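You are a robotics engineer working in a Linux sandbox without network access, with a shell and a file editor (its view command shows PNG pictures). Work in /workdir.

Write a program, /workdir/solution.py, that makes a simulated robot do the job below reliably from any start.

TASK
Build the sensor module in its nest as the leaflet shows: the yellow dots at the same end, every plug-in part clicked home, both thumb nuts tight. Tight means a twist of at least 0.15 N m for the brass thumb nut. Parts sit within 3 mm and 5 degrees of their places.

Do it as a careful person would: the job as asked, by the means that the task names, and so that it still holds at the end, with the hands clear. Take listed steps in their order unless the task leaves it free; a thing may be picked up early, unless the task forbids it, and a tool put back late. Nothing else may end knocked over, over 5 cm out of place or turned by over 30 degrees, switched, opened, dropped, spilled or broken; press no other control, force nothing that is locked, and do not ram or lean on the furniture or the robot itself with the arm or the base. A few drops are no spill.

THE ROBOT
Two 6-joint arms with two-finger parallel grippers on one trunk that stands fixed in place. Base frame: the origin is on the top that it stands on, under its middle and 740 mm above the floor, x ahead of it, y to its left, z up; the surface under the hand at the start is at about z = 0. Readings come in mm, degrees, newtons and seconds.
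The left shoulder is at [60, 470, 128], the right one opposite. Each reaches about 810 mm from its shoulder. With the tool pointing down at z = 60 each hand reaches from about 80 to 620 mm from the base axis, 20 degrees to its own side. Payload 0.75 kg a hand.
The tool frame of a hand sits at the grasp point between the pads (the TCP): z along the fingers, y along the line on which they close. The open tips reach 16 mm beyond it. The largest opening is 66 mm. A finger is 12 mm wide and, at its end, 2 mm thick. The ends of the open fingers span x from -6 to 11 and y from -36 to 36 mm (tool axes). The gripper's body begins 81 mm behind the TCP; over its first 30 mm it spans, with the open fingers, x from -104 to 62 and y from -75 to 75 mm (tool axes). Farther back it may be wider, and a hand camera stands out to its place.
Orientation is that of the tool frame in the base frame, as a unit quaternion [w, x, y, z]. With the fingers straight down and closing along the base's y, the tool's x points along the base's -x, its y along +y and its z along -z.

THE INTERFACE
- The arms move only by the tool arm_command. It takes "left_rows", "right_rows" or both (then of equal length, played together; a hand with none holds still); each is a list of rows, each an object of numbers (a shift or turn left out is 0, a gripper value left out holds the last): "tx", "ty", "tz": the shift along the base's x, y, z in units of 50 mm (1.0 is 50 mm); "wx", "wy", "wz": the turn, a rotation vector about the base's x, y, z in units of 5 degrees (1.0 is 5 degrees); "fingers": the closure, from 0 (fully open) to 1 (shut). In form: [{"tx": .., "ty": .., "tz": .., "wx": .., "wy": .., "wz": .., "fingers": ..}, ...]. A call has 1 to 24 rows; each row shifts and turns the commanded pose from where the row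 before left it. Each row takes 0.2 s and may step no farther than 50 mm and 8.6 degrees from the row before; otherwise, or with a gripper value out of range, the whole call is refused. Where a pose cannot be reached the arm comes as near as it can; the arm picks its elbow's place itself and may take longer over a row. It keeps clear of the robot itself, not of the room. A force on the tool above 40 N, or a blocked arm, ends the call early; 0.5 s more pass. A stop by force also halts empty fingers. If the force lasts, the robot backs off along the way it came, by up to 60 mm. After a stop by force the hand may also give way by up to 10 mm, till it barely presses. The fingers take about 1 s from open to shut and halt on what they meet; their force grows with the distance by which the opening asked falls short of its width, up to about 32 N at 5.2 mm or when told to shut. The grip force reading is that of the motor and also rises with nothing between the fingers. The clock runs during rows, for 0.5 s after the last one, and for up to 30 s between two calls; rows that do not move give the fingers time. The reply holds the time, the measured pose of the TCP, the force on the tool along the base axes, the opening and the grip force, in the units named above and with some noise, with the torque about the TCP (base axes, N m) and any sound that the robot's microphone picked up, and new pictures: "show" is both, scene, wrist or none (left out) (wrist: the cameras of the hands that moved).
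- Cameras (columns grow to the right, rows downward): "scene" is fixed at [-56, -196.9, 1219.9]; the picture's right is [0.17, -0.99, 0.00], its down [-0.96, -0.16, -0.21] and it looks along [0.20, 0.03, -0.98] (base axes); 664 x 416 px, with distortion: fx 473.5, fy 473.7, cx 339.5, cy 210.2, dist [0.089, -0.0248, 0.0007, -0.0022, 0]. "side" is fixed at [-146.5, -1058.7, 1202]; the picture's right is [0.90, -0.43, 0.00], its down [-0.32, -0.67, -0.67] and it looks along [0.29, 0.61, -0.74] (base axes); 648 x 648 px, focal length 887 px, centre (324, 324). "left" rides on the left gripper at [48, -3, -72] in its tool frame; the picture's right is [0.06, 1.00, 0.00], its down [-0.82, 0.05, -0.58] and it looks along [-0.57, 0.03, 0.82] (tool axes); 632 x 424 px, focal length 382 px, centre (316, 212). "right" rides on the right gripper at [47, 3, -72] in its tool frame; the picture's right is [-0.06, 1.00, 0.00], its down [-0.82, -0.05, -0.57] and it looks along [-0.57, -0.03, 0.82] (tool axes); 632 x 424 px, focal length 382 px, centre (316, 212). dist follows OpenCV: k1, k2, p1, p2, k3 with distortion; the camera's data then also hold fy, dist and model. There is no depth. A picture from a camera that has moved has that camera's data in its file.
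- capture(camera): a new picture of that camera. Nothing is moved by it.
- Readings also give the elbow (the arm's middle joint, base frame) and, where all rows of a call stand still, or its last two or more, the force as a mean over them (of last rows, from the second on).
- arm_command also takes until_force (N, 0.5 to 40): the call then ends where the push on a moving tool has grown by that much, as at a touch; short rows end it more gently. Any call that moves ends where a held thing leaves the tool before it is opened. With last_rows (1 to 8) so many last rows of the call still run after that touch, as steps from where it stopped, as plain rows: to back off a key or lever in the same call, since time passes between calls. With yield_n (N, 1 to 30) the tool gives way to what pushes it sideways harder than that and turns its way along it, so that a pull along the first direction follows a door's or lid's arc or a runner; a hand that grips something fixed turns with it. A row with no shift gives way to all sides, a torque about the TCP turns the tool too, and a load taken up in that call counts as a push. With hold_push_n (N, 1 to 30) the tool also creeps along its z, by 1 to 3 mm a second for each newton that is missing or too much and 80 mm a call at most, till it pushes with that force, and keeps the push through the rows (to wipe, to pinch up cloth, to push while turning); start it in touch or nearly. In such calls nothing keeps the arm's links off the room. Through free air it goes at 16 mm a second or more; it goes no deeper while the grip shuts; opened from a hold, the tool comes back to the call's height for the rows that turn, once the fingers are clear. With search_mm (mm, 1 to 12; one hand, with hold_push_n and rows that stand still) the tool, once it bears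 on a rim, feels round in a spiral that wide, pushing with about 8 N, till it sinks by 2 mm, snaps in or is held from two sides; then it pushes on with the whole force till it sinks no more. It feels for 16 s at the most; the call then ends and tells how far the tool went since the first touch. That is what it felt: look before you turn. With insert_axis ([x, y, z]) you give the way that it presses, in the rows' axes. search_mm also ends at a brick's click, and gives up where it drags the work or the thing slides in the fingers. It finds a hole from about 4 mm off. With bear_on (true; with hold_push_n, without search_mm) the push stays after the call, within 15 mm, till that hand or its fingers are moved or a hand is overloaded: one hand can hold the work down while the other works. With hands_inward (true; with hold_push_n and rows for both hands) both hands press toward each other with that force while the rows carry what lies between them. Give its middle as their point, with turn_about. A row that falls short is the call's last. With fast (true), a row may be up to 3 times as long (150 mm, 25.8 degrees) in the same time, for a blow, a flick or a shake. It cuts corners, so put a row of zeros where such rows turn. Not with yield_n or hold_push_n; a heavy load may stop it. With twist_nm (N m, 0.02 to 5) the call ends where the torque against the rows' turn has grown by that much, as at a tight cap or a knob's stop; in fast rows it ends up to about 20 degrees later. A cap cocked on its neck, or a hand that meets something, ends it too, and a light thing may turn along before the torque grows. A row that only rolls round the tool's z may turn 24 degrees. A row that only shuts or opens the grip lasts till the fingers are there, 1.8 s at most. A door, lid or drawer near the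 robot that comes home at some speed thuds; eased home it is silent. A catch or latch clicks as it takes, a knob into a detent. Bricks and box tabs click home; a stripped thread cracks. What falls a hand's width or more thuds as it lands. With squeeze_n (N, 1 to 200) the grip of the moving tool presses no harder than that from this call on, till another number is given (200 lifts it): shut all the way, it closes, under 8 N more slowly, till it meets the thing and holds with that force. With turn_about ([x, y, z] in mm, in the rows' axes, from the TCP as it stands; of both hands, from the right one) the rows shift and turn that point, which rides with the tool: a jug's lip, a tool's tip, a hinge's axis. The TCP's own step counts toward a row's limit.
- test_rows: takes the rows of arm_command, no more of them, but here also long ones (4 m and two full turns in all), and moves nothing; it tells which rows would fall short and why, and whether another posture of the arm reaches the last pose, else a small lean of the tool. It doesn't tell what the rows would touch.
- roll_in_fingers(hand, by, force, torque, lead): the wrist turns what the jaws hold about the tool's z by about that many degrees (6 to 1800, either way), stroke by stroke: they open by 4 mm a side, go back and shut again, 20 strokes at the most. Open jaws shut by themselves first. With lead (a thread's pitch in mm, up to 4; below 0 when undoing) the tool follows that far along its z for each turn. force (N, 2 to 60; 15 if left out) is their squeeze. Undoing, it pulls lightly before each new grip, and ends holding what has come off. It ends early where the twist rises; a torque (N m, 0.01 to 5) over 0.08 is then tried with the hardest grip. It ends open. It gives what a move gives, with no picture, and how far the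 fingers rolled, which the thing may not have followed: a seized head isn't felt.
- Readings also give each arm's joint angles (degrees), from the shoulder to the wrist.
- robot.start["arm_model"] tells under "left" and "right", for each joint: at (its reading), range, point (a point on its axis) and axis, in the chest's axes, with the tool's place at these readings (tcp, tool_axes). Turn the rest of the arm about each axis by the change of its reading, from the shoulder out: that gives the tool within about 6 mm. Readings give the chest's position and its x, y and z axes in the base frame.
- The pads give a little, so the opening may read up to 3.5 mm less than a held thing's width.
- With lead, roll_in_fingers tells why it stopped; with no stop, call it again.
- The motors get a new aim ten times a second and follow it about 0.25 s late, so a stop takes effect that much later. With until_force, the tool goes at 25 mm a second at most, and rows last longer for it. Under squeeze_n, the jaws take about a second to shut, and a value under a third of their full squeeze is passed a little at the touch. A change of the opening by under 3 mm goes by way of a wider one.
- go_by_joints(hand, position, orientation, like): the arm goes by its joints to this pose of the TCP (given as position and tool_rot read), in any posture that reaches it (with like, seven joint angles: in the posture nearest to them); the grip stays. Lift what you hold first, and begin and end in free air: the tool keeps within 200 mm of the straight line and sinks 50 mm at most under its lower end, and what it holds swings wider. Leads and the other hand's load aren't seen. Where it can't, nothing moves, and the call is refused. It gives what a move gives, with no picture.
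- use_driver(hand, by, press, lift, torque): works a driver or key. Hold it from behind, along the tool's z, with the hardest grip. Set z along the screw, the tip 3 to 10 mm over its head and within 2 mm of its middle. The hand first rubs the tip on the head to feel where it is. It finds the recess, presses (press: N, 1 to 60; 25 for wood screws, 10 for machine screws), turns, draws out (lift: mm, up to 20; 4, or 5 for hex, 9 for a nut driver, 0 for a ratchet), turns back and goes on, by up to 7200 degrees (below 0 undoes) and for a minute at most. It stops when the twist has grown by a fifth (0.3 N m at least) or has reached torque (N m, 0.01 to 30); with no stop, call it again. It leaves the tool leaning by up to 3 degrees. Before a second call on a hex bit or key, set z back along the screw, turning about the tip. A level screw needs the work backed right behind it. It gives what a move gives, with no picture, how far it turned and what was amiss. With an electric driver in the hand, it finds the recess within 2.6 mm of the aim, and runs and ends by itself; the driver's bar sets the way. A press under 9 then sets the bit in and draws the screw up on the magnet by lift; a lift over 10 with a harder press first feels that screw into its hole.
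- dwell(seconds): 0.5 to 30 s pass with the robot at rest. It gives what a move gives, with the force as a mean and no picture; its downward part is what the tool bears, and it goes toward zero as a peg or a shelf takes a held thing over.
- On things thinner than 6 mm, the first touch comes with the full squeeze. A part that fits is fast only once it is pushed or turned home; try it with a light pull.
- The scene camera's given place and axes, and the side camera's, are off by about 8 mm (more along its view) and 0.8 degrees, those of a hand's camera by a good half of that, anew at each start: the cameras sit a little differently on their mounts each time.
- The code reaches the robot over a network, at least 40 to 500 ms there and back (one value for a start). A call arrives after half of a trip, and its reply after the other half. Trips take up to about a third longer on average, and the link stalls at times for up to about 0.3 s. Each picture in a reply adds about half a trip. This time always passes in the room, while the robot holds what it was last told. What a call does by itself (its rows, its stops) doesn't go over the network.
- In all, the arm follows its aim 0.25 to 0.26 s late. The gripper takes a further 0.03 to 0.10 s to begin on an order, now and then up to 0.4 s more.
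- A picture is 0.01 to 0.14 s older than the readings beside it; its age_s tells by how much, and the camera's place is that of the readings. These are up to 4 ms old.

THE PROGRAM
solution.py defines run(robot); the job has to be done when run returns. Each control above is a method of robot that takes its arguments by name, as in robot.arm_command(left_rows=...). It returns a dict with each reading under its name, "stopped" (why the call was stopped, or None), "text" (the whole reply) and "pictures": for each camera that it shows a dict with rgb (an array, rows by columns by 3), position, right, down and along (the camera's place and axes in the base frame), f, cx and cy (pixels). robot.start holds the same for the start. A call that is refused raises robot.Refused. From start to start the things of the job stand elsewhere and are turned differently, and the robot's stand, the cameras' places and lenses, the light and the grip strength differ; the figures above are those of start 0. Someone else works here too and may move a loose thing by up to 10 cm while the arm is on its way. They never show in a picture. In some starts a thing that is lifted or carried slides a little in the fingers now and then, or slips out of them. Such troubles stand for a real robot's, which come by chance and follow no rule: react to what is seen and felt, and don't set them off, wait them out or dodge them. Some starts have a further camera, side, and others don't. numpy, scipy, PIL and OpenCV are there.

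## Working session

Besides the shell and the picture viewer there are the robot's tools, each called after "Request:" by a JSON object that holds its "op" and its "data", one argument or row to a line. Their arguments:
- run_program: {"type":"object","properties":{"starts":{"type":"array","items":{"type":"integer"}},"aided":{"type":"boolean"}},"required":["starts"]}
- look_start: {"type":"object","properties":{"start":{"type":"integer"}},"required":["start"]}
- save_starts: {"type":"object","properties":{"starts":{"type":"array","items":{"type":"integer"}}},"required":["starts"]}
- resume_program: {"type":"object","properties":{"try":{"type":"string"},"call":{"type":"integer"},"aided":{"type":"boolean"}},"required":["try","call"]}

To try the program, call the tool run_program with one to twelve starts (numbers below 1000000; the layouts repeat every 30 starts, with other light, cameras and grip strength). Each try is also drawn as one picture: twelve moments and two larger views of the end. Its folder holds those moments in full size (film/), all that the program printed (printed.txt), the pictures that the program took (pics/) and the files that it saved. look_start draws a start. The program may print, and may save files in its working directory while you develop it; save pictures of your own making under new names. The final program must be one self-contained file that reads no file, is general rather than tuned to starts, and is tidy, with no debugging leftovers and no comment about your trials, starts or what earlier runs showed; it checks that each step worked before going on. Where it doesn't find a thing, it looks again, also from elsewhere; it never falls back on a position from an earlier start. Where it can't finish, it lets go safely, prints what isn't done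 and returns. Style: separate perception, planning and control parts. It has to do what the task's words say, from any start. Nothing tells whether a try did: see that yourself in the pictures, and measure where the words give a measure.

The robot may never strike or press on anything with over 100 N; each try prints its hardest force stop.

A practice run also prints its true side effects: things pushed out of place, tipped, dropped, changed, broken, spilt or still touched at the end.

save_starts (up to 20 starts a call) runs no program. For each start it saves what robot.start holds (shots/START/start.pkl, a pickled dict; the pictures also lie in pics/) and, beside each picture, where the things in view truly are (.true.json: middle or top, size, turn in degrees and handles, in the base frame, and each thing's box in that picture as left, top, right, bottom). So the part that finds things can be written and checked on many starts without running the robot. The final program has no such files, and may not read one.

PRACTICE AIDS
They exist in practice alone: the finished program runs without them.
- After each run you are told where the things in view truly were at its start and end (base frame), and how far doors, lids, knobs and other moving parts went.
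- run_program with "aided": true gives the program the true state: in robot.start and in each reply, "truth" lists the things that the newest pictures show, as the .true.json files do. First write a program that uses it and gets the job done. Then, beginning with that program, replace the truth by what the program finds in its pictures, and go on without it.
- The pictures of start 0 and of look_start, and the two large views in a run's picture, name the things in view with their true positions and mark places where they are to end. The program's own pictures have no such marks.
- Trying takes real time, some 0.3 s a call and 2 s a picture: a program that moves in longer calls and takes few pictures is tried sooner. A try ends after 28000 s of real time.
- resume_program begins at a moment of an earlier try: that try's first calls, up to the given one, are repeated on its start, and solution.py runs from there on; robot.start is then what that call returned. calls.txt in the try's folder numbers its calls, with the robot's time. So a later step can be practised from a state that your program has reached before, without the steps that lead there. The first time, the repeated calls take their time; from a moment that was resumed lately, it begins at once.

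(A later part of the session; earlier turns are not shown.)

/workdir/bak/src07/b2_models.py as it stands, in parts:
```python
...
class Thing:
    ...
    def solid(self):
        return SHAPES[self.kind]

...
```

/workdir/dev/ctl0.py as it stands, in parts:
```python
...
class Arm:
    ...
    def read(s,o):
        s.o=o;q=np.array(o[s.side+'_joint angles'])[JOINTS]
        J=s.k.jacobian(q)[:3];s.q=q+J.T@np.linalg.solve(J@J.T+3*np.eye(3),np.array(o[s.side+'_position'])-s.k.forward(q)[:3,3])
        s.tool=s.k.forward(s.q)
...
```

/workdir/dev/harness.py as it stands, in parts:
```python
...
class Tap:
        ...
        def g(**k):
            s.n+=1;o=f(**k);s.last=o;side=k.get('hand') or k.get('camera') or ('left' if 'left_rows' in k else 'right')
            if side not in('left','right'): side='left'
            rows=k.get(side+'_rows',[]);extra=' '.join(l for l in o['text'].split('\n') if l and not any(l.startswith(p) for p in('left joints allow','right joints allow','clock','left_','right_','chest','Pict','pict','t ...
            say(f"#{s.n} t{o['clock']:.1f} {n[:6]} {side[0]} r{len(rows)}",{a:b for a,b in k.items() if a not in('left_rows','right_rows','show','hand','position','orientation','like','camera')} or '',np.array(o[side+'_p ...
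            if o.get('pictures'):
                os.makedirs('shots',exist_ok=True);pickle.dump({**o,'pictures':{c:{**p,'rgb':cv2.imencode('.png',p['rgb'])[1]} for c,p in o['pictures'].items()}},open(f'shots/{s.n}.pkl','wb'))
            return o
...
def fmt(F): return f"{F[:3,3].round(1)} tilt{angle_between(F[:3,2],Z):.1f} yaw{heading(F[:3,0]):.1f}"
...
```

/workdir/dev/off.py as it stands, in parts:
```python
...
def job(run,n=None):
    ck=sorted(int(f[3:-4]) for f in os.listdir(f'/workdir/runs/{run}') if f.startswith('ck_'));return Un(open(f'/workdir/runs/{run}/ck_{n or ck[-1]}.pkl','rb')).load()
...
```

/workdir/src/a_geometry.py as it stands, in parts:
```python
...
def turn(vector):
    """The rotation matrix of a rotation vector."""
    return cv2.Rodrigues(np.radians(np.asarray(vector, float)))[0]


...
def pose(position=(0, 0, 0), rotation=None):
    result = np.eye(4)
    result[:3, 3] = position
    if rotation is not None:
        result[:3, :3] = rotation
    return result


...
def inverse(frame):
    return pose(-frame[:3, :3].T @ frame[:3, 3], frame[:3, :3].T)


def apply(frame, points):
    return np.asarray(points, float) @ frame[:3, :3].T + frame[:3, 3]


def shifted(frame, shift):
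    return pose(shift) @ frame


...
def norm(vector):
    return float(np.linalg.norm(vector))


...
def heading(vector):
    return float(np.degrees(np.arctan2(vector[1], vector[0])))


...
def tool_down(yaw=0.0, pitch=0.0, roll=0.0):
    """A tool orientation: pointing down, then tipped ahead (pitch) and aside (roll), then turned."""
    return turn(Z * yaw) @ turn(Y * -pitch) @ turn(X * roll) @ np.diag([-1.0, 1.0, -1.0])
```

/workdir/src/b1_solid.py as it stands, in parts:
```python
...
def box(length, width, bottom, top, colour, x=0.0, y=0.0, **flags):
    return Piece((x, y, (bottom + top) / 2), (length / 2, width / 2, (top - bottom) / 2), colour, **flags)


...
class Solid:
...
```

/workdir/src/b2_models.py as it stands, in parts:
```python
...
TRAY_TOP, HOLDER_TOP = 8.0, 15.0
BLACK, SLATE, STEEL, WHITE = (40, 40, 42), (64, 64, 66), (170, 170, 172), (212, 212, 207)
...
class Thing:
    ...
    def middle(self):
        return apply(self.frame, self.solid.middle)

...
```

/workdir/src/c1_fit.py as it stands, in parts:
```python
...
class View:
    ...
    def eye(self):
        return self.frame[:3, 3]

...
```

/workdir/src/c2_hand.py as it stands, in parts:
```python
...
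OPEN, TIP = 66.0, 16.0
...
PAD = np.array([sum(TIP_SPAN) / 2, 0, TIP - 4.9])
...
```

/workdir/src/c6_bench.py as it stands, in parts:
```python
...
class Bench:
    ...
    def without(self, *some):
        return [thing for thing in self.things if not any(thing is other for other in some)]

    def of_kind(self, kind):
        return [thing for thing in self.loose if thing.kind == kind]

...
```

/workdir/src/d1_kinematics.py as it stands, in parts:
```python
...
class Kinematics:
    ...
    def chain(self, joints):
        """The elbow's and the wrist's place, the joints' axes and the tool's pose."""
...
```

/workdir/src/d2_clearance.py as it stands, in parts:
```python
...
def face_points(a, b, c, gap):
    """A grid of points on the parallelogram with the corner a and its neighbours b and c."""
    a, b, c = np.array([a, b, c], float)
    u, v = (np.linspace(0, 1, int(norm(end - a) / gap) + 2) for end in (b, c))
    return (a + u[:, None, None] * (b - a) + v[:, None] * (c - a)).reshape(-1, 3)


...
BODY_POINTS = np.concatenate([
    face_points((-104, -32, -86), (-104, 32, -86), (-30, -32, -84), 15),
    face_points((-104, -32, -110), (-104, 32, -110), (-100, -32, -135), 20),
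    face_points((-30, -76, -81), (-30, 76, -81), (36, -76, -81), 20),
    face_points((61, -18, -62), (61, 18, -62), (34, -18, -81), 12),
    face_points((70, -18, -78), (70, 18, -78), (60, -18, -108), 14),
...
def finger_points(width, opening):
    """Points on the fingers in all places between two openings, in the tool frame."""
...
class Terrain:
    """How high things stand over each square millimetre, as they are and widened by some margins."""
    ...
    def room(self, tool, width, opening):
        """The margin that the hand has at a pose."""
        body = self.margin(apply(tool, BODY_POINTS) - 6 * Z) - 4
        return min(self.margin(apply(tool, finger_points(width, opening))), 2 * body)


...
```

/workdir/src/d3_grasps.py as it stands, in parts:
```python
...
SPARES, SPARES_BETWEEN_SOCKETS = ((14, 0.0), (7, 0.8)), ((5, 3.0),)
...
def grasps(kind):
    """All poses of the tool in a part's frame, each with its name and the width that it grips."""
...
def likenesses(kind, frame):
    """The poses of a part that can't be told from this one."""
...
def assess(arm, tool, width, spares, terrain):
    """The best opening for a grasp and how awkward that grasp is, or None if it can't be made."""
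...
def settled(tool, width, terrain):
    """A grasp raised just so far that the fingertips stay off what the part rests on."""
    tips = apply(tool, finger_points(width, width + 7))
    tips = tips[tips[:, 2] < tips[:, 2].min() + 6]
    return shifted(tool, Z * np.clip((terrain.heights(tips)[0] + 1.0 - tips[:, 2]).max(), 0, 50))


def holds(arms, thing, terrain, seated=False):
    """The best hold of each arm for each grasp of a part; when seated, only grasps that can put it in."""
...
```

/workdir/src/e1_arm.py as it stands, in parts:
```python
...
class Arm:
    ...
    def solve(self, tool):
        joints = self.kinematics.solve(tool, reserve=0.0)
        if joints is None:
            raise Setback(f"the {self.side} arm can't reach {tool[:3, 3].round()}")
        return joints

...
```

```bash
cd /workdir && cat src/a_geometry.py src/b1_solid.py src/c6_bench.py src/c2_hand.py; cat dev/harness.py dev/drive.py
```

```text
import contextlib
import functools
import itertools
from dataclasses import dataclass, field, replace

import cv2
import numpy as np
from scipy import ndimage
from scipy.optimize import least_squares
from scipy.spatial.transform import Rotation


class Setback(Exception):
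    """A step didn't work; it may be tried again."""


# =============================================================================
# Geometry: poses are 4 x 4 matrices, lengths are in mm, angles in degrees
# =============================================================================

X, Y, Z = np.eye(3)


def turn(vector):
    """The rotation matrix of a rotation vector."""
    return cv2.Rodrigues(np.radians(np.asarray(vector, float)))[0]


def turn_vector(matrix):
    return Rotation.from_matrix(matrix).as_rotvec(degrees=True)


def pose(position=(0, 0, 0), rotation=None):
    result = np.eye(4)
    result[:3, 3] = position
    if rotation is not None:
        result[:3, :3] = rotation
    return result


def flat_pose(x, y, z, yaw):
    return pose((x, y, z), turn(Z * yaw))


def twist_pose(twist):
    """The pose for a shift (first three numbers) and a rotation vector (last three)."""
    return pose(twist[:3], turn(twist[3:]))


def inverse(frame):
    return pose(-frame[:3, :3].T @ frame[:3, 3], frame[:3, :3].T)


def apply(frame, points):
    return np.asarray(points, float) @ frame[:3, :3].T + frame[:3, 3]


def shifted(frame, shift):
    return pose(shift) @ frame


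def difference(target, frame):
    """Shift and rotation vector, in the outer axes, that lead from frame to target."""
    return np.r_[target[:3, 3] - frame[:3, 3], turn_vector(target[:3, :3] @ frame[:3, :3].T)]


def stepped(frame, step):
    """The frame after a shift and a turn about its own origin, both in the outer axes."""
    return pose(frame[:3, 3] + step[:3], turn(step[3:]) @ frame[:3, :3])


def norm(vector):
    return float(np.linalg.norm(vector))


def unit(vectors):
    vectors = np.asarray(vectors, float)
    return vectors / np.maximum(np.linalg.norm(vectors, axis=-1, keepdims=True), 1e-9)


def angle_between(a, b):
    return float(np.degrees(np.arccos(np.clip(unit(a) @ unit(b), -1, 1))))


def swing(a, b):
    """The least rotation that takes the direction a to the direction b."""
    return turn(unit(np.cross(a, b)) * angle_between(a, b))


def heading(vector):
    return float(np.degrees(np.arctan2(vector[1], vector[0])))


def wrapped(angle, period=360.0):
    return (angle + period / 2) % period - period / 2


def tool_down(yaw=0.0, pitch=0.0, roll=0.0):
    """A tool orientation: pointing down, then tipped ahead (pitch) and aside (roll), then turned."""
    return turn(Z * yaw) @ turn(Y * -pitch) @ turn(X * roll) @ np.diag([-1.0, 1.0, -1.0])
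# =============================================================================
# Shapes: things are unions of boxes and upright cylinders
# =============================================================================

BENCH, FINGER = (95, 128, 160), (30, 32, 36)
CUBE = np.array(list(itertools.product((-1, 1), repeat=3)), float)
DRUM = np.array([[np.cos(a), np.sin(a), z] for a in np.radians(np.arange(0, 360, 22.5)) for z in (-1, 1)])


@dataclass
class Piece:
    centre: tuple
    half: tuple
    colour: tuple
    round: bool = False
    gloss: bool = False
    traced: bool = True


def box(length, width, bottom, top, colour, x=0.0, y=0.0, **flags):
    return Piece((x, y, (bottom + top) / 2), (length / 2, width / 2, (top - bottom) / 2), colour, **flags)


def cylinder(diameter, bottom, top, colour, x=0.0, y=0.0, **flags):
    return box(diameter, diameter, bottom, top, colour, x, y, round=True, **flags)


def moved(pieces, shift):
    return [Piece(tuple(np.add(p.centre, shift)), p.half, p.colour, p.round, p.gloss, p.traced) for p in pieces]


class Solid:
    def __init__(self, pieces):
        self.pieces = pieces
        self.centre = np.array([p.centre for p in pieces], float)
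        self.half = np.array([p.half for p in pieces], float)
        self.colour = np.array([p.colour for p in pieces], float)
        self.round = np.array([p.round for p in pieces])
        self.gloss = np.array([p.gloss for p in pieces])
        self.low, self.high = (self.centre - self.half).min(0), (self.centre + self.half).max(0)
        self.middle = (self.low + self.high) / 2
        self.hulls = [centre + half * (DRUM if piece.round else CUBE)
                      for piece, centre, half in zip(pieces, self.centre, self.half)]
        self.corners = np.concatenate(self.hulls)

    def cast(self, eye, rays):
        """Depth, piece number and surface normal where rays from the eye enter the solid."""
        rays = np.where(np.abs(rays) < 1e-9, 1e-9, rays).astype(np.float32)
        start = (eye - self.centre).astype(np.float32)
        middle = -start / rays[:, None]
        span = self.half.astype(np.float32) / np.abs(rays[:, None])
        enter, leave = middle - span, middle + span
        if self.round.any():
            flat = start[self.round, :2].astype(float)
            square = (rays[:, :2].astype(float) ** 2).sum(1, keepdims=True)
            closest = -(rays[:, :2] @ flat.T) / square
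            chord = closest ** 2 - ((flat ** 2).sum(1) - self.half[self.round, 0] ** 2) / square
            chord = np.where(chord > 0, np.sqrt(np.abs(chord)), -1.0)
            enter[:, self.round, :2] = (closest - chord)[..., None]
            leave[:, self.round, :2] = (closest + chord)[..., None]
        depth = enter.max(2)
        depth[(depth > leave.min(2)) | (depth < 0)] = np.inf
        piece = depth.argmin(1)
        rows = np.arange(len(rays))
        depth = depth[rows, piece]
        face = enter[rows, piece].argmax(1)
        normal = -np.eye(3)[face] * np.sign(rays)
        mantle = self.round[piece] & (face < 2) & np.isfinite(depth)
        normal[mantle] = unit((start[piece[mantle]] + depth[mantle, None] * rays[mantle]) * [1, 1, 0])
        return depth, piece, normal

    def edges(self, eye, spacing):
        """Points, directions and piece numbers along the edges, `spacing` radians apart for the eye."""
        points, tangents, numbers = [], [], []
        for number, piece in enumerate(self.pieces):
            if not piece.traced:
                continue
            centre, half = self.centre[number], self.half[number]
            gap = spacing * max(norm(np.maximum(np.abs(eye - centre) - half, 0)), 40.0)
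            for where, way in (cylinder_edges if piece.round else box_edges)(eye - centre, half, gap):
                points.append(centre + where)
                tangents.append(np.broadcast_to(way, where.shape))
                numbers.append(np.full(len(where), number))
        return np.concatenate(points), np.concatenate(tangents), np.concatenate(numbers)

    def distance(self, points):
        """How far points lie outside the solid (below zero inside)."""
        offset = np.abs(np.asarray(points)[:, None] - self.centre)
        offset[:, self.round, 0] = np.hypot(offset[:, self.round, 0], offset[:, self.round, 1])
        offset -= self.half
        offset[:, self.round, 1] = -1e3
        return (np.linalg.norm(offset.clip(0), axis=2) + offset.max(2).clip(max=0)).min(1)


def spaced(half, gap):
    count = int(2 * half / gap + 0.3)
    return (np.arange(count) - (count - 1) / 2) * (2 * half / (count + 0.5))


def box_edges(eye, half, gap):
    facing = np.where(np.abs(eye) > half, np.sign(eye), 0)
    for axis in range(3):
        a, b = (axis + 1) % 3, (axis + 2) % 3
        steps = spaced(half[axis], gap)
        for side_a, side_b in itertools.product((-1, 1), repeat=2):
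            thin_twin = any(half[k] < 0.3 and side != facing[k] for k, side in ((a, side_a), (b, side_b)))
            if (facing[a] == side_a or facing[b] == side_b) and not thin_twin:
                where = np.zeros((len(steps), 3))
                where[:, axis], where[:, a], where[:, b] = steps, side_a * half[a], side_b * half[b]
                yield where, np.eye(3)[axis]


def cylinder_edges(eye, half, gap):
    angles = np.linspace(0, 2 * np.pi, max(6, int(2 * np.pi * half[0] / gap)), endpoint=False)
    ring = np.stack([np.cos(angles), np.sin(angles), 0 * angles], 1)
    for end in ((-1, 1) if half[2] > 0.3 else (np.sign(eye[2]),)):
        yield half[0] * ring + end * half[2] * Z, np.cross(Z, ring)
    distance = np.hypot(eye[0], eye[1])
    if distance > half[0]:
        for side in (-1, 1):
            angle = np.arctan2(eye[1], eye[0]) + side * np.arccos(half[0] / distance)
            yield half[0] * np.array([np.cos(angle), np.sin(angle), 0]) + spaced(half[2], gap)[:, None] * Z, Z
# =============================================================================
# Perception: what is known of the bench
# =============================================================================

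class Bench:
    """The fixtures, the loose things and those that are built in already."""

    def __init__(self, arms):
        self.shoulders = [arm.kinematics.shoulder * [1, 1, 0] for arm in arms]
        self.fixtures = [Thing("mast", np.eye(4))] + [Thing("arm base", pose(place)) for place in self.shoulders]
        self.loose, self.built = [], []
        self.bare = self.clutter = None

    @property
    def things(self):
        return self.fixtures + self.built + self.loose

    @property
    def large(self):
        return self.fixtures + self.built + [thing for thing in self.loose if thing.kind in LARGE]

    def without(self, *some):
        return [thing for thing in self.things if not any(thing is other for other in some)]

    def of_kind(self, kind):
        return [thing for thing in self.loose if thing.kind == kind]

    def built_in(self, kind):
        return next((thing for thing in self.built if thing.kind == kind), None)

    def note_large(self, kind, views):
        """Takes in a large thing, if the views show it."""
        known = [thing for thing in self.large if thing.kind != kind]
        spread = (15, 15, 8, 8, 8, 5) if kind == "board" else (15, 15, 2, 0.5, 0.5, 5)
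        fit, view = find_large(kind, views, known, spread)
        if fit.support > 0.3:
            found = Thing(kind, fit.frame if kind == "board" else levelled(fit.frame))
            self.loose = [thing for thing in self.loose if thing.kind != kind] + [found]

    def note_ground(self, views):
        """Finds the leaflet, the bare parts of the bench and dark things that have no model."""
        ground = Mosaic(views, 0)
        leaflet = find_leaflet(ground, self.large)
        self.fixtures += [leaflet] if leaflet else []
        self.bare = ground.share["bench"] > 0.6
        dark = ground.share["dark"] > 0.7
        for thing in self.large:
            dark[ground.under(thing, 30)] = False
        self.clutter = 16 * ndimage.binary_opening(dark, np.ones((2, 2))).astype(np.uint8)

    def note_clutter(self, view, place):
        """Adds the dark things without a model that a near view shows round a place."""
        ground = Mosaic([view], 5)
        dark = (ground.share["dark"] > 0.5) & (np.linalg.norm(ground.points - place, axis=2) < 55)
        for (things, margin), way in itertools.product(((self.things, 1), (self.large, 7)), RING[::4]):
            dark[dark] = cast(things, view.eye, ground.points[dark] + margin * way - view.eye)[3] < 0
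        self.clutter[ndimage.binary_opening(dark, np.ones((2, 2)))] = 16

    def note_parts(self, views):
        """Takes in the small parts that the views show, unless they are known from a better view or are mere details."""
        order = list(KINDS_OF_COLOUR)
        sightings = [(view, blob) for view in views for blob in find_blobs(view, self.large)
                     if min(norm(blob.place - place) for place in self.shoulders) < 700]
        for view, blob in sorted(sightings, key=lambda pair: (order.index(pair[1].colour), pair[1].range)):
            sight = view.eye + np.outer(view.depth(blob.place) + np.arange(-24, 25, 4), view.rays(blob.pixels.mean(0)))
            near = [thing for thing in self.loose if thing.kind not in LARGE and thing.distance(sight).min() < 6]
            stale = [thing for thing in near if thing.kind in KINDS_OF_COLOUR[blob.colour] and blob.range < 0.8 * thing.seen_from]
            if len(stale) < len(near) and not stale:
                continue
            thing = identify(view, blob, self.without(*stale))
            if thing.doubt < 0.45:
                self.loose = [other for other in self.loose if other not in stale] + [thing]
        detailed = self.of_kind("board") + self.of_kind("cover")
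        self.loose = [thing for thing in self.loose
                      if thing.kind in LARGE or not any(other.covers(thing.middle) for other in detailed)]
# =============================================================================
# Perception: the fingers in the hand camera's picture
# =============================================================================

OPEN, TIP = 66.0, 16.0
TIP_SPAN = (-1.05, 8.75)
PAD = np.array([sum(TIP_SPAN) / 2, 0, TIP - 4.9])


def finger_corners(width, side, back):
    """The corners of a finger's cross section, `back` mm behind its tip, in the tool frame."""
    far, near = TIP_SPAN[0] - 0.366 * back, TIP_SPAN[1] + 0.2 * back
    inner, outer = width / 2 - 0.12 + 0.102 * back, width / 2 + 2.02 + 0.437 * back
    return np.array([[x, side * y, TIP - back] for x in (far, near) for y in (inner, outer)])


def finger_outline(view, frame, width):
    points, tangents = [], []
    for side in (1, -1):
        tip, base = finger_corners(width, side, 0), finger_corners(width, side, 50)
        for begin, end, shares in ((base[0], tip[0], np.linspace(0, 0.97, 36)),
                                   (tip[0], tip[2], np.linspace(0.15, 0.85, 10)),
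                                   (tip[3], base[3], np.linspace(0.03, 0.7, 30))):
            points.append(begin + shares[:, None] * (end - begin))
            tangents.append(np.tile(side * unit(end - begin), (len(shares), 1)))
    points, tangents = np.concatenate(points), np.concatenate(tangents)
    pixels = view.project(apply(frame, points))
    normals = image_normals(view, apply(frame, points), tangents @ frame[:3, :3].T)
    keep = view.sees(pixels, 6)
    steps = np.tile(contrast(np.array(BENCH, float), np.array(FINGER, float)) * [1, 0.3, 0.3, 0.3], (keep.sum(), 1))
    return Outline(points[keep], pixels[keep], normals[keep], steps, np.zeros(keep.sum(), bool), None)


def fit_mount(shot, place):
    """The camera's true pose in the tool frame, from the fingers' outline and a guess at its place there."""
    view = shot.view_from(pose(place, shot.arm.given_mount[:3, :3]))
    fit = align(view, lambda at, _: finger_outline(view, at, shot.width), np.eye(4), (4, 3, 4, 0.3, 0.3, 0.3),
                pose(view.eye), (40, 20, 8, 4))
    fit.frame = inverse(fit.frame) @ view.frame
    return fit


def hide_fingers(view, tool, width, margin=3):
    mask = np.zeros(view.hidden.shape, np.uint8)
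    for side in (1, -1):
        near, far = finger_corners(width, side, 0), finger_corners(width, side, 66)
        knuckle = [[x, side * (width / 2 + y), z] for x in (20, 33.5) for y in (5, 34) for z in (-36, -52)]
        for corners in (np.vstack([near, far]), np.vstack([knuckle, far])):
            pixels = view.project(apply(tool, corners)).clip(-5000, 5000)
            cv2.fillConvexPoly(mask, cv2.convexHull(np.round(pixels).astype(np.int32)), 1)
    view.hidden = cv2.dilate(mask, np.ones((2 * margin + 1, 2 * margin + 1), np.uint8)) > 0


def camera_frame(picture):
    axes = np.array([picture["right"], picture["down"], picture["along"]]).T
    return pose(picture["position"], Rotation.from_matrix(axes).as_matrix())


class Shot:
    """A hand camera's picture with the readings that go with it."""

    def __init__(self, arm, picture, reading, width):
        self.arm, self.picture, self.reading, self.width = arm, picture, reading, width

    @property
    def tool(self):
        return self.arm.kinematics.forward(self.reading + self.arm.offsets)

    def view_from(self, frame):
        picture, gain = self.picture, self.arm.gain
        clipped = ((picture["rgb"].astype(np.float32) - 236) / 14).clip(0, 1)
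        glare = clipped * clipped[..., :1] * (235 - 255 * gain).clip(0)
        return View(picture["rgb"] * gain + glare, frame, picture["f"], (picture["cx"], picture["cy"]))

    def view(self):
        """The picture as seen from where the camera is now believed to have been."""
        view = self.view_from(self.tool @ self.arm.mount)
        hide_fingers(view, self.tool, self.width)
        return view

    def grip_view(self):
        """The view for a small part between the fingers, which they can't hide."""
        view = self.view()
        view.hidden, view.backdrop = view.backdrop, view.hidden
        return view


def calibrate_camera(arm, shots):
    """Sets an arm's white balance from the bench, the bluest large surface, and its camera's mount from the fingers."""
    pixels = np.concatenate([shot.picture["rgb"][::6, ::6].reshape(-1, 3) for shot in shots]) + 1.0
    lit = pixels[pixels.sum(1) > np.percentile(pixels.sum(1), 45)]
    blueness = lit[:, 2] / lit[:, 0]
    bench = lit[np.abs(blueness / np.percentile(blueness, 75) - 1) < 0.12]
    arm.gain = (BENCH / (np.median(bench, axis=0) - 2)).astype(np.float32)
    guesses = arm.given_mount[:3, 3] + list(itertools.product((0, -9, 9), repeat=3))
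    rough = max((fit_mount(shot, place) for shot in shots[2:4] for place in guesses), key=lambda fit: fit.support)
    fits = sorted((fit_mount(shot, rough.frame[:3, 3]) for shot in shots), key=lambda fit: -fit.support)
    steps = [difference(fit.frame, arm.given_mount) for fit in fits[:5] if fit.support > 0.75 * fits[0].support]
    arm.mount = stepped(arm.given_mount, np.median(steps, axis=0))
# ---- development harness (not part of the final program)
import pickle,time,os,sys,traceback
np.set_printoptions(suppress=True,linewidth=200,precision=2)
LOG=open('log.txt','w')
def say(*a): print(*a,file=LOG,flush=True)
class Tap:
    def __init__(s,robot,n=0): s._r=robot;s.start=robot.start;s.Refused=robot.Refused;s.n=n;s.last=robot.start
    def __getstate__(s): return {'n':s.n}
    def __setstate__(s,d): s.__dict__.update(d)
    def __getattr__(s,n):
        if n.startswith('_'): raise AttributeError(n)
        f=getattr(s._r,n)
        def g(**k):
            s.n+=1;o=f(**k);s.last=o;side=k.get('hand') or k.get('camera') or ('left' if 'left_rows' in k else 'right')
            if side not in('left','right'): side='left'
            rows=k.get(side+'_rows',[]);extra=' '.join(l for l in o['text'].split('\n') if l and not any(l.startswith(p) for p in('left joints allow','right joints allow','clock','left_','right_','chest','Pict','pict','truth')))[:260]
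            say(f"#{s.n} t{o['clock']:.1f} {n[:6]} {side[0]} r{len(rows)}",{a:b for a,b in k.items() if a not in('left_rows','right_rows','show','hand','position','orientation','like','camera')} or '',np.array(o[side+'_position']).round(1),'w',o[side+'_width'],'F',np.array(o[side+'_contact_force']).round(0),*(['Mz',o[side+'_moment'][2]] if abs(o[side+'_moment'][2])>0 and len(rows)>20 and 'fingers' in rows[0] and len(rows[0])==1 else []),o['stopped'] or '',extra)
            if o.get('pictures'):
                os.makedirs('shots',exist_ok=True);pickle.dump({**o,'pictures':{c:{**p,'rgb':cv2.imencode('.png',p['rgb'])[1]} for c,p in o['pictures'].items()}},open(f'shots/{s.n}.pkl','wb'))
            return o
        return g
NPIC=[0]
def snap(view,things,tag,others=()):
    im=cv2.resize(np.ascontiguousarray(view.rgb.clip(0,255).astype(np.uint8)[...,::-1]),None,fx=2,fy=2,interpolation=cv2.INTER_CUBIC)
    for k,t in enumerate(things):
        for u,v in (outline(view,t,[o for o in list(others)+list(things) if o is not t]).pixels+.5)*2-.5: cv2.circle(im,(int(round(u*4)),int(round(v*4))),5,[(255,0,255),(0,255,255),(0,0,255)][k%3],-1,cv2.LINE_AA,2)
    NPIC[0]+=1;name=f'v{NPIC[0]:03d}_{tag}.jpg'.replace(' ','_');cv2.imwrite(name,np.ascontiguousarray(im[::-1,::-1]),[1,85]);return name
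def fmt(F): return f"{F[:3,3].round(1)} tilt{angle_between(F[:3,2],Z):.1f} yaw{heading(F[:3,0]):.1f}"
class Pk(pickle.Pickler):
    def persistent_id(s,o): return o.__name__ if isinstance(o,type) and globals().get(o.__name__) is o and o.__module__==Tap.__module__ else None
class Un(pickle.Unpickler):
    def persistent_load(s,n): return globals()[n]
def checkpoint(job,tag):
    Pk(open(f'ck_{job.robot.n}.pkl','wb')).dump(job);say('CHECKPOINT',job.robot.n,tag)
def restore(robot,path):
    job=Un(open(path,'rb')).load();tap=job.robot;tap._r=robot;tap.start=tap.last=robot.start;tap.Refused=robot.Refused;return job
def run(robot):
    S=int(os.getcwd().split('start')[-1]);cfg={};exec(open('/workdir/dev/cfg.py').read(),globals(),cfg)
    if robot.start['clock']>0: m=restore(robot,'/workdir/runs/'+cfg['RESUME'][S]);m.steps=cfg.get('RSTEPS',lambda s,S:s)(m.steps,S);sv=lambda s:None
    else: m=Job(Tap(robot));m.steps=cfg['STEPS'](m.steps,S);sv=Job.survey
    JOB[0]=m;ASIDE[0]=cfg.get('ASIDE',0)
    if cfg.get('LOOSE'): Job.fasten=lambda s,seat:None
    SOFT[0]=S in cfg.get('SOFT',());TILT[0]=cfg.get('TILT',{}).get(S,0);LIMIT[0]=cfg.get('LIMIT',4);Job.survey=lambda s:None
    try:
        sv(m)
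        while m.steps:
            try: m.build()
            except LookupError as e:
                say('SKIP',m.steps[0].kind,e);print('SKIP',m.steps[0].kind,e)
                if m.steps.pop(0).kind in('board','cover'): break
        m.finish();say('DONE',f'real{time.time()-T0:.0f}')
    except Exception as e: say(traceback.format_exc());print(repr(e),'left',[s.kind for s in m.steps])
```

```bash
cd /workdir && cat dev/off.py dev/t62.py; cat dev/spy.py | head -80; ls runs/025_start2 | grep ck_
```

```text
from lib import *
import os,re,json
_c=os.getcwd();os.chdir('/tmp');exec(open('/workdir/dev/harness.py').read());os.chdir(_c)
def job(run,n=None):
    ck=sorted(int(f[3:-4]) for f in os.listdir(f'/workdir/runs/{run}') if f.startswith('ck_'));return Un(open(f'/workdir/runs/{run}/ck_{n or ck[-1]}.pkl','rb')).load()
def shots(run,m):
    "call number -> Shot"
    W={int(a):float(b) for a,b in re.findall(r'^#(\d+) .*? w ([\d.]+) F',open(f'/workdir/runs/{run}/log.txt').read(),re.M)};out={}
    for f in sorted(glob.glob(f'/workdir/runs/{run}/pics/*_left.json')+glob.glob(f'/workdir/runs/{run}/pics/*_right.json')):
        n,side=os.path.basename(f)[:-5].split('_');n=int(n);out[n]=(f,side,W.get(n,66))
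    return out
def load(m,entry):
    f,side,w=entry;p=json.load(open(f));p=p.get('camera',p);a=m.arms[side=='right'];p['rgb']=cv2.imread(f[:-5]+'.png')[...,::-1].copy()
    for k,al in (('f','focal'),): 
        if k not in p: p[k]=p[al]
    return Shot(a,p,a.kinematics.solve(camera_frame(p)@inverse(a.given_mount),-5),w)
def _ss(s,d): s.__dict__.update(d);s.solid=d.get('solid') or SHAPES[s.kind]
Thing.__setstate__=_ss
from rec import *
import collections
rng=np.random.default_rng(int(sys.argv[1]));tot=collections.Counter();bad=collections.Counter();t0=time.time();B=[]
runs=sorted(os.path.basename(d) for p in ('025','027','029') for d in glob.glob(f'/workdir/runs/{p}*'))
for run in runs[int(sys.argv[1])%2::2]:
    ck=min(int(f[3:-4]) for f in os.listdir(f'/workdir/runs/{run}') if f.startswith('ck_'));m=job(run,ck)
    for a in m.arms:
        a.kinematics.limits[2,1]=156+a.offsets[2]
    for t in [t for t in m.bench.loose if t.kind not in LARGE]:
        T=m.terrain(t)
        if not holds(m.arms,t,T): print('AS IS',run,t.kind,t.middle.round(),t.frame[2,:3].round(1))
        if t.kind in CARD_COLOURS: continue
        T2=Terrain([o for o in m.bench.without(t) if o.kind!='arm base'])
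        for k in range(3):
            d=rng.uniform(60,80)*turn(Z*rng.uniform(0,360))[:,0];F=shifted(t.frame,d);u=t.at(F);F=shifted(F,Z*(floor_under(u.middle,m.bench.large)-u.corners[:,2].min()));u=t.at(F)
            h=T2.heights(spanned(u))[1];low=u.corners[:,2].min()
            if h.max()>low+.5 or h.min()<low-.5 or min(norm(u.middle[:2]-s[:2]) for s in m.bench.shoulders)<85 or u.middle[0]<-20 or u.middle[0]>620 or u.middle[1]>640: continue
            tot[t.kind]+=1;tk=holds(m.arms,u,T)
            if not tk:
                bad[t.kind]+=1;B.append((run,ck,t.kind,t.middle,u.frame));print(run,t.kind,u.middle.round(),u.frame[2,:3].round(1),[(o.kind,round(float(o.distance(u.middle)[0]))) for o in m.bench.without(t) if o.distance(u.middle)[0]<(35 if o.kind!='leaflet' else 80)])
print(tot,bad,time.time()-t0);pickle.dump(B,open(f'/tmp/bad{sys.argv[1]}.pkl','wb'))
def true(job,kind,near):
    T=[t for t in job.robot.last.get('truth',[]) if kind.split()[0] in t['name'] and 'rest' not in t['name'] and 'kit' not in t['name']]
    if T: t=min(T,key=lambda t:norm(np.array(t['centre'])-near));say('  TRUE',t['centre'],'tilt',t['tilt'],'yaw',t['yaw'],t['foot_top_z'])
import resource
T0=time.time();JOB=[None];LIMIT=[4];TILT=[0];SOFT=[0];ASIDE=[0]
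def _spy():
    g=globals();ft=g['fit_thing']
    def note(tag,view,thing,f,others,pv):
        d=difference(inverse(pv)@f.frame@inverse(thing.frame)@pv,np.eye(4));name=snap(view,[Thing(thing.kind,f.frame)],tag+'_'+thing.kind,[o for o in others if o is not thing])
        say('  fit',tag,thing.kind,f'sup{f.support:.2f} n{f.count}',d.round(1),name)
        pickle.dump(dict(n=JOB[0].robot.n,frame=view.frame,thing=(thing.kind,thing.frame,thing.light),others=[(o.kind,o.frame) for o in others if o is not thing],result=f.frame,pivot=pv),open('shots/'+name[:4]+'.fit','wb'))
    def fit_thing(view,thing,spread,others=(),pivot=None,reaches=(12,6,4)):
        f=ft(view,thing,spread,others,pivot,reaches);caller=sys._getframe(1).f_code.co_name
        if caller=='fit_base': caller='sight' if spread[2]==1 else 'rise'
        if caller not in('judged','locate','refit','fit_in_hand'): note(caller,view,thing,f,others,pose(thing.middle) if pivot is None else pivot)
        if caller=='confirm': true(JOB[0],thing.kind,thing.middle)
        return f
    g['fit_thing']=fit_thing;rf=g['refit'];ih=g['fit_in_hand']
    def refit(view,thing,others):
        f=rf(view,thing,others);note('refit',view,thing,f,others,pose(thing.middle));return f
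    def fit_in_hand(shot,thing,others):
        f=ih(shot,thing,others);note('hand',shot.view() if thing.kind in LARGE else shot.grip_view(),thing,f,others,shot.tool@pose(PAD));return f
    fo=Imprint.follow
    def follow(s,shot):
        M,l=fo(s,shot);d=difference(inverse(pose(PAD))@M@pose(PAD),np.eye(4));say(f'  follow l{l:.2f}',*([] if norm(d)<.01 else ['MOVED' if norm(d)>1.2 else '',d[[0,2,4]].round(1)]));return M,l
    Imprint.follow=follow;li=g['lean_in_socket']
    def lean_in_socket(view,thing,others):
        a=li(view,thing,others);say(f'  LEAN {a:.1f}');true(JOB[0],thing.kind,thing.middle);return a
    g['lean_in_socket']=lean_in_socket
    g['refit']=refit;g['fit_in_hand']=fit_in_hand;st=Arm.step
    def step(s,target,*a,**k): st(s,target,*a,**k);say('     miss',difference(s.tool,target))
    Arm.step=step;pm=g['plan_move'];tr=Arm.trace;HOME=[np.eye(4)]
    def trace(s,stations,**k): tr(s,stations,**k);say('     miss',difference(s.tool,HOME[0]),'H')
    Arm.trace=trace;en=Fitter.enter
    def enter(s,arm,home,seat):
        if TILT[0] and seat.on=='board': pv=s.bench.built_in('board').frame@seat.frame;TILT[0]*=-1;home=pv@pose(rotation=turn(Y*TILT[0]))@inverse(pv)@home
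        HOME[0]=home;r=en(s,arm,home,seat);say('  ENTER',r,difference(arm.tool,home)[:3].round(1));return r
    Fitter.enter=enter;pr=Fitter.press;ca=Fitter.caught
    def press(s,arm,home):
        if SOFT[0] and sys._getframe(1).f_code.co_name=='put_in': say('  (press skipped)');return
        HOME[0]=home;pr(s,arm,home)
    def caught(s,*a): r=ca(s,*a);say('  CAUGHT',r);return r
    Fitter.press=press;Fitter.caught=caught;si=Fitter.sits;pi=Fitter.put_in;rng=np.random.default_rng()
    def sits(s,arm,home):
        r=si(s,arm,home);say('  SITS',r,s.held.kind,s.robot.n,'seat',(home@s.grasp)[:3,3].round(1));true(s,s.held.kind,(home@s.grasp)[:3,3]);return r
    def put_in(s,arm,home,seat,shot):
        if ASIDE[0] and seat.kind in ROUND and getattr(seat,'tried',0)<ASIDE[0]:
            seat.tried=getattr(seat,'tried',0)+1;d=rng.uniform(3,5.5)*turn(Z*rng.uniform(0,360))[:,0];say('  INJECT',d.round(1));home=shifted(home,d)
        return pi(s,arm,home,seat,shot)
    Fitter.sits=sits;Fitter.put_in=put_in
    def plan_move(*a,**k):
        t=time.process_time();m=pm(*a,**k);say('  plan',m.take.key[0],*map(int,m.take.key[1:]),'final' if m.final else fmt(m.goal),f'cost{m.take.cost:.1f}+{m.give.cost:.1f} open{m.take.opening:.0f},{m.give.opening:.0f} tilt{angle_between(m.take.tool[:3,2],-Z):.0f},{angle_between(m.give.tool[:3,2],-Z):.0f} cpu{time.process_time()-t:.1f}');return m
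    g['plan_move']=plan_move;fi=Job.fill;fd=Job.find;ins=Job.inspect;rc=Job.recover
    def fill(s,seat): JOB[0]=s;checkpoint(s,seat.kind);say('=====',seat.kind,f"t{s.robot.last['clock']:.0f} cpu{time.process_time():.0f} real{time.time()-T0:.0f} rss{resource.getrusage(0).ru_maxrss>>10}");NS[1]=0;fi(s,seat)
    def inspect(s,thing):
        r=ins(s,thing);a=s.active
        name=snap(a.shot().view(),[t for t in s.bench.loose if t.kind!='tray' and norm(t.middle-thing.middle)<200],'inspect_'+thing.kind)
        say('  inspected',thing.kind,r and (fmt(r.frame),round(r.doubt,2)),'was',thing.middle.round(),name);true(s,thing.kind,thing.middle);return r
    NS=[0,0]
    def recover(s,seat):
        say('SETBACK',sys.exc_info()[1]);NS[0]+=1;NS[1]+=1
        rc(s,seat)
        if NS[0]>LIMIT[0]: raise RuntimeError('too many setbacks')
        if NS[1]>=3: raise LookupError('skip')
    Job.fill=fill;Job.inspect=inspect;Job.recover=recover
_spy()
ck_126.pkl
ck_143.pkl
ck_162.pkl
ck_28.pkl
ck_45.pkl
```

```bash
cd /workdir && cat > dev/steady.py <<'P'
def hand_blocks(kinematics, joints):
    """A shut hand and its forearm as a thing to keep clear of."""
    elbow, wrist, _, tool = kinematics.chain(joints)
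    clouds = ((apply(tool, finger_points(0.0, 0.0)[::3]), 8), (apply(tool, BODY_POINTS), 36), (np.linspace(elbow, wrist, 6), 100))
    blocks = [box(size, size, 0, z + size / 2, BLACK, x, y) for points, size in clouds for x, y, z in points]
    return Thing("hand", np.eye(4), solid=Solid(blocks))


def leverage(tray, pulled, pressed):
    """How many times harder than a pull on the tray a press must be, for it not to tip over any of its edges."""
    edges = np.array([tray.solid.low[:2], tray.solid.high[:2]])
    pulled, pressed = (np.abs(apply(inverse(tray.frame), point)[:2] - edges) for point in (pulled, pressed))
    return (pulled / pressed).max()


def steadying(arms, thing, bench, top=12):
    tray, terrain, options = bench.of_kind("tray")[0], Terrain(bench.things), []
    low, high = tray.solid.low + [10, 10, 0], tray.solid.high - [10, 10, 0]
    tips = apply(tray.frame, face_points([*low[:2], TRAY_TOP], [high[0], low[1], TRAY_TOP], [low[0], high[1], TRAY_TOP], 15))
    for arm, tip, lean, roll in itertools.product(arms, tips, (30, 45), (0, 90, -90)):
        ratio, away = leverage(tray, thing.middle, tip), tip - thing.middle
        tool = pose(tip, tool_down(heading(tip - arm.kinematics.shoulder), lean) @ turn(Z * roll)) @ pose(-PAD[0] * X - TIP * Z)
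        if ratio < 1.6 and norm(away) > 45 and away[:2] @ tool[:2, 2] < 0:
            joints = arm.kinematics.solve(tool)
            if joints is not None and terrain.room(shifted(tool, 3 * Z), 0.0, 0.0) >= 7:
                options.append((4 * ratio + max(60 - joints[2], 0) / 10 - norm(away) / 50, arm, tool))
    out = []
    for cost, arm, tool in sorted(options, key=lambda option: option[0])[:top]:
        hand = hand_blocks(arm.kinematics, arm.solve(tool))
        takes = holds([other for other in arms if other is not arm], thing, Terrain(bench.without(thing) + [hand]))
        if takes:
            hold = min(takes.values(), key=lambda hold: hold.cost)
            out.append((cost + hold.cost, arm, tool, hand, hold))
    return len(options), sorted(out, key=lambda o: o[0])
P
cd dev && cat > t91.py <<'P'
from off import *
import time
exec(open('steady.py').read())
m=job('025_start2',28)
t=min(m.bench.of_kind('spacer'),key=lambda t:norm(t.middle-[239,208,16]));print(t.middle,fmt(m.bench.of_kind('tray')[0].frame))
t.frame=pose((238,207,8.5))
t0=time.time();n,out=steadying(m.arms,t,m.bench,40);print(n,len(out),time.time()-t0)
for c,a,T,h,hold in out[:15]:
    tip=apply(T,PAD[0]*X+TIP*Z)
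    other=np.vstack([apply(hold.tool,BODY_POINTS),apply(hold.tool,finger_points(12.,26.))]);mine=np.vstack([apply(T,BODY_POINTS),apply(T,finger_points(0.,0.))])
    print(round(c,1),a.side,tip.round(),a.solve(T).round(),round(leverage(m.bench.of_kind('tray')[0],t.middle,tip),2),hold.key,round(hold.cost,1),hold.tool[:3,2].round(2),hold.tool[:3,0].round(2),np.linalg.norm(other[:,None]-mine,axis=2).min().round())
P
python3 t91.py
```

```text
[235.9  206.11  15.05] [237.2 151.6   0. ] tilt0.0 yaw-0.0
0 0 0.3216109275817871
```

```bash
cd /workdir/dev && sed -i 's/shifted(tool, 3 \* Z), 0.0, 0.0) >= 7/shifted(tool, 6 * Z), 0.0, 0.0) >= 4/' steady.py && python3 t91.py
```

```text
[235.9  206.11  15.05] [237.2 151.6   0. ] tilt0.0 yaw-0.0
5 0 0.6292304992675781
```

```bash
cd /workdir/dev && cat > t92.py <<'P'
from off import *
import time
exec(open('steady.py').read())
m=job('025_start2',28)
t=min(m.bench.of_kind('spacer'),key=lambda t:norm(t.middle-[239,208,16]));tray=m.bench.of_kind('tray')[0];t.frame=pose((236,206,8.5))
terrain=Terrain(m.bench.things);print([(o.kind,o.middle.round()) for o in m.bench.things if o.kind in('housing','leaflet')])
T2=Terrain(m.bench.without(t))
# all grasps of the spacer by either arm
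G=[]
for frame in likenesses('spacer',t.frame):
  for name,grasp,w in grasps('spacer'):
    tool=frame@grasp
    if -tool[2,2]<np.cos(np.radians(51)) or abs(tool[2,1])>.7: continue
    r=settled(tool,w,T2)
    if r[2,3]-tool[2,3]>6: continue
    for a in m.arms:
        v=assess(a,r,w,SPARES,T2)
        if v: G.append((a,r,v,name))
print(len(G),sum(g[0].side=='left' for g in G))
from scipy.spatial import cKDTree
def cloud(a,tool,w):
    e,wr,_,_=a.kinematics.chain(a.kinematics.solve(tool));return np.vstack([apply(tool,BODY_POINTS),apply(tool,finger_points(w,w)[::3]),apply(tool,[[x,y,z] for x in(-40,40) for y in (-45,45) for z in(-110,-140,-170)])])
GC=[cloud(g[0],g[1],26.) for g in G]
res=[]
for arm in m.arms:
  for x,y in itertools.product(range(-20,130,12),range(-28,130,12)):
    tip=apply(tray.frame,(x,y,8));ratio=leverage(tray,t.middle,tip)
    if ratio>2.2: continue
    for lean,roll,side in itertools.product((20,35,48),(0,90,-90,160,-160),(-20,0,20)):
        tool=pose(tip,tool_down(heading(tip-arm.kinematics.shoulder)+side,lean)@turn(Z*roll))@pose(-PAD[0]*X-TIP*Z)
        j=arm.kinematics.solve(tool)
        if j is None or terrain.room(shifted(tool,6*Z),0.,0.)<2: continue
        K=cKDTree(cloud(arm,tool,0.))
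        best=max(((K.query(c[::2])[0].min()-1.0*g[2][1],K.query(c[::2])[0].min(),i) for i,(g,c) in enumerate(zip(G,GC)) if g[0] is not arm and i%3==0),default=None)
        if best and best[1]>18: res.append((ratio,best[1],arm.side,(x,y),lean,roll,side,j.round(),G[best[2]][3],G[best[2]][1][:3,2].round(2),G[best[2]][1][:3,0].round(2),np.round(G[best[2]][2],1)))
res.sort(key=lambda r:r[0]-r[1]/100)
for r in res[:25]: print(round(r[0],2),round(r[1]),*r[2:])
print(len(res))
P
time python3 t92.py
```

```text
[('leaflet', array([ 571., -167.,  130.])), ('housing', array([ 257., -103.,   28.]))]
196 180
1.42 43 right (52, 32) 48 90 20 [65. 51. 62. 43. 29. 33.] (0, np.int64(-48)) [ 0.74  0.   -0.67] [-0.67  0.   -0.74] [26.   4.5]
1.34 32 right (40, 32) 48 90 20 [65. 50. 64. 44. 28. 31.] (0, np.int64(42)) [ 0.67 -0.   -0.74] [ 0.74 -0.    0.67] [26.   3.5]
1.42 39 right (52, 32) 48 -90 20 [  65.   50.   64.   43.   28. -147.] (0, np.int64(-42)) [-0.12 -0.66 -0.74] [ 0.13  0.73 -0.67] [26.   4.9]
1.3 26 right (40, 44) 35 -160 0 [  72.   55.   47.   -0.   42. -160.] (0, np.int64(-42)) [-0.12 -0.66 -0.74] [ 0.13  0.73 -0.67] [26.   4.9]
1.57 52 right (64, 32) 48 90 20 [64. 52. 60. 42. 29. 34.] (0, np.int64(-48)) [ 0.74  0.   -0.67] [-0.67  0.   -0.74] [26.   4.5]
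1.34 29 right (40, 32) 35 -160 0 [  72.   52.   54.   -0.   39. -160.] (0, np.int64(-42)) [-0.12 -0.66 -0.74] [ 0.13  0.73 -0.67] [26.   4.9]
1.42 37 right (52, 32) 48 90 0 [70. 48. 68.  1. 16. 89.] (0, np.int64(-42)) [-0.12 -0.66 -0.74] [ 0.13  0.73 -0.67] [26.   4.9]
1.34 29 right (40, 32) 48 -90 20 [  66.   49.   65.   44.   27. -149.] (0, np.int64(-42)) [-0.12 -0.66 -0.74] [ 0.13  0.73 -0.67] [26.   4.9]
1.42 37 right (52, 32) 35 90 20 [66. 57. 43. 19. 48. 57.] (0, np.int64(-48)) [ 0.74  0.   -0.67] [-0.67  0.   -0.74] [26.   4.5]
1.34 28 right (40, 32) 48 90 0 [71. 47. 70.  1. 15. 89.] (0, np.int64(-42)) [-0.12 -0.66 -0.74] [ 0.13  0.73 -0.67] [26.   4.9]
1.34 27 right (40, 32) 35 90 20 [67. 56. 46. 19. 47. 56.] (0, np.int64(-48)) [ 0.74  0.   -0.67] [-0.67  0.   -0.74] [26.   4.5]
1.42 34 right (52, 32) 35 160 20 [ 66.  56.  46.  19.  47. 126.] (0, np.int64(-42)) [-0.12 -0.66 -0.74] [ 0.13  0.73 -0.67] [26.   4.9]
1.42 34 right (52, 32) 48 -90 0 [ 71.  48.  68.  -1.  16. -89.] (0, np.int64(-42)) [-0.12 -0.66 -0.74] [ 0.13  0.73 -0.67] [26.   4.9]
1.42 33 right (52, 32) 35 -160 0 [  71.   53.   52.   -0.   40. -160.] (0, np.int64(-42)) [-0.12 -0.66 -0.74] [ 0.13  0.73 -0.67] [26.   4.9]
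1.3 21 left (40, 80) 20 -160 -20 [ 41.  -2. 139.  20.  26. 117.] (0, np.int64(48)) [ 0.57  0.48 -0.67] [0.51 0.43 0.74] [26.   6.9]
1.3 20 right (40, 44) 35 160 -20 [  76.   58.   42.  -18.   49. -168.] (0, np.int64(-42)) [-0.12 -0.66 -0.74] [ 0.13  0.73 -0.67] [26.   4.9]
1.34 24 right (40, 32) 35 -160 -20 [  76.   55.   48.  -19.   46. -126.] (0, np.int64(-42)) [-0.12 -0.66 -0.74] [ 0.13  0.73 -0.67] [26.   4.9]
1.34 24 right (40, 32) 35 -90 20 [  68.   55.   48.   19.   46. -123.] (0, np.int64(-42)) [-0.12 -0.66 -0.74] [ 0.13  0.73 -0.67] [26.   4.9]
1.3 19 right (40, 56) 35 -160 0 [  72.   59.   40.   -0.   46. -160.] (0, np.int64(-42)) [-0.12 -0.66 -0.74] [ 0.13  0.73 -0.67] [26.   4.9]
1.57 45 right (64, 32) 35 90 20 [65. 59. 41. 18. 50. 58.] (0, np.int64(-48)) [ 0.74  0.   -0.67] [-0.67  0.   -0.74] [26.   4.5]
1.57 44 right (64, 32) 48 -90 20 [  64.   51.   62.   42.   28. -146.] (0, np.int64(-42)) [-0.12 -0.66 -0.74] [ 0.13  0.73 -0.67] [26.   4.9]
1.41 28 left (40, 92) 20 -160 -20 [ 40.  -4. 141.  21.  26. 116.] (0, np.int64(48)) [ 0.57  0.48 -0.67] [0.51 0.43 0.74] [26.   6.9]
1.34 21 right (28, 32) 48 90 20 [66. 49. 65. 45. 28. 30.] (0, np.int64(30)) [-0.25 -0.43 -0.87] [-0.43 -0.75  0.5 ] [26.   1.8]
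1.34 21 right (40, 32) 48 0 20 [ 66.  50.  64.  43.  28. -57.] (0, np.int64(30)) [-0.25 -0.43 -0.87] [-0.43 -0.75  0.5 ] [26.   1.8]
1.42 28 left (52, 68) 35 -90 -20 [ 36.  -1. 145.  75.  18. -11.] (0, np.int64(48)) [ 0.57  0.48 -0.67] [0.51 0.43 0.74] [26.   6.9]
381
real	0m8.643s
user	0m8.567s
sys	0m0.099s
```

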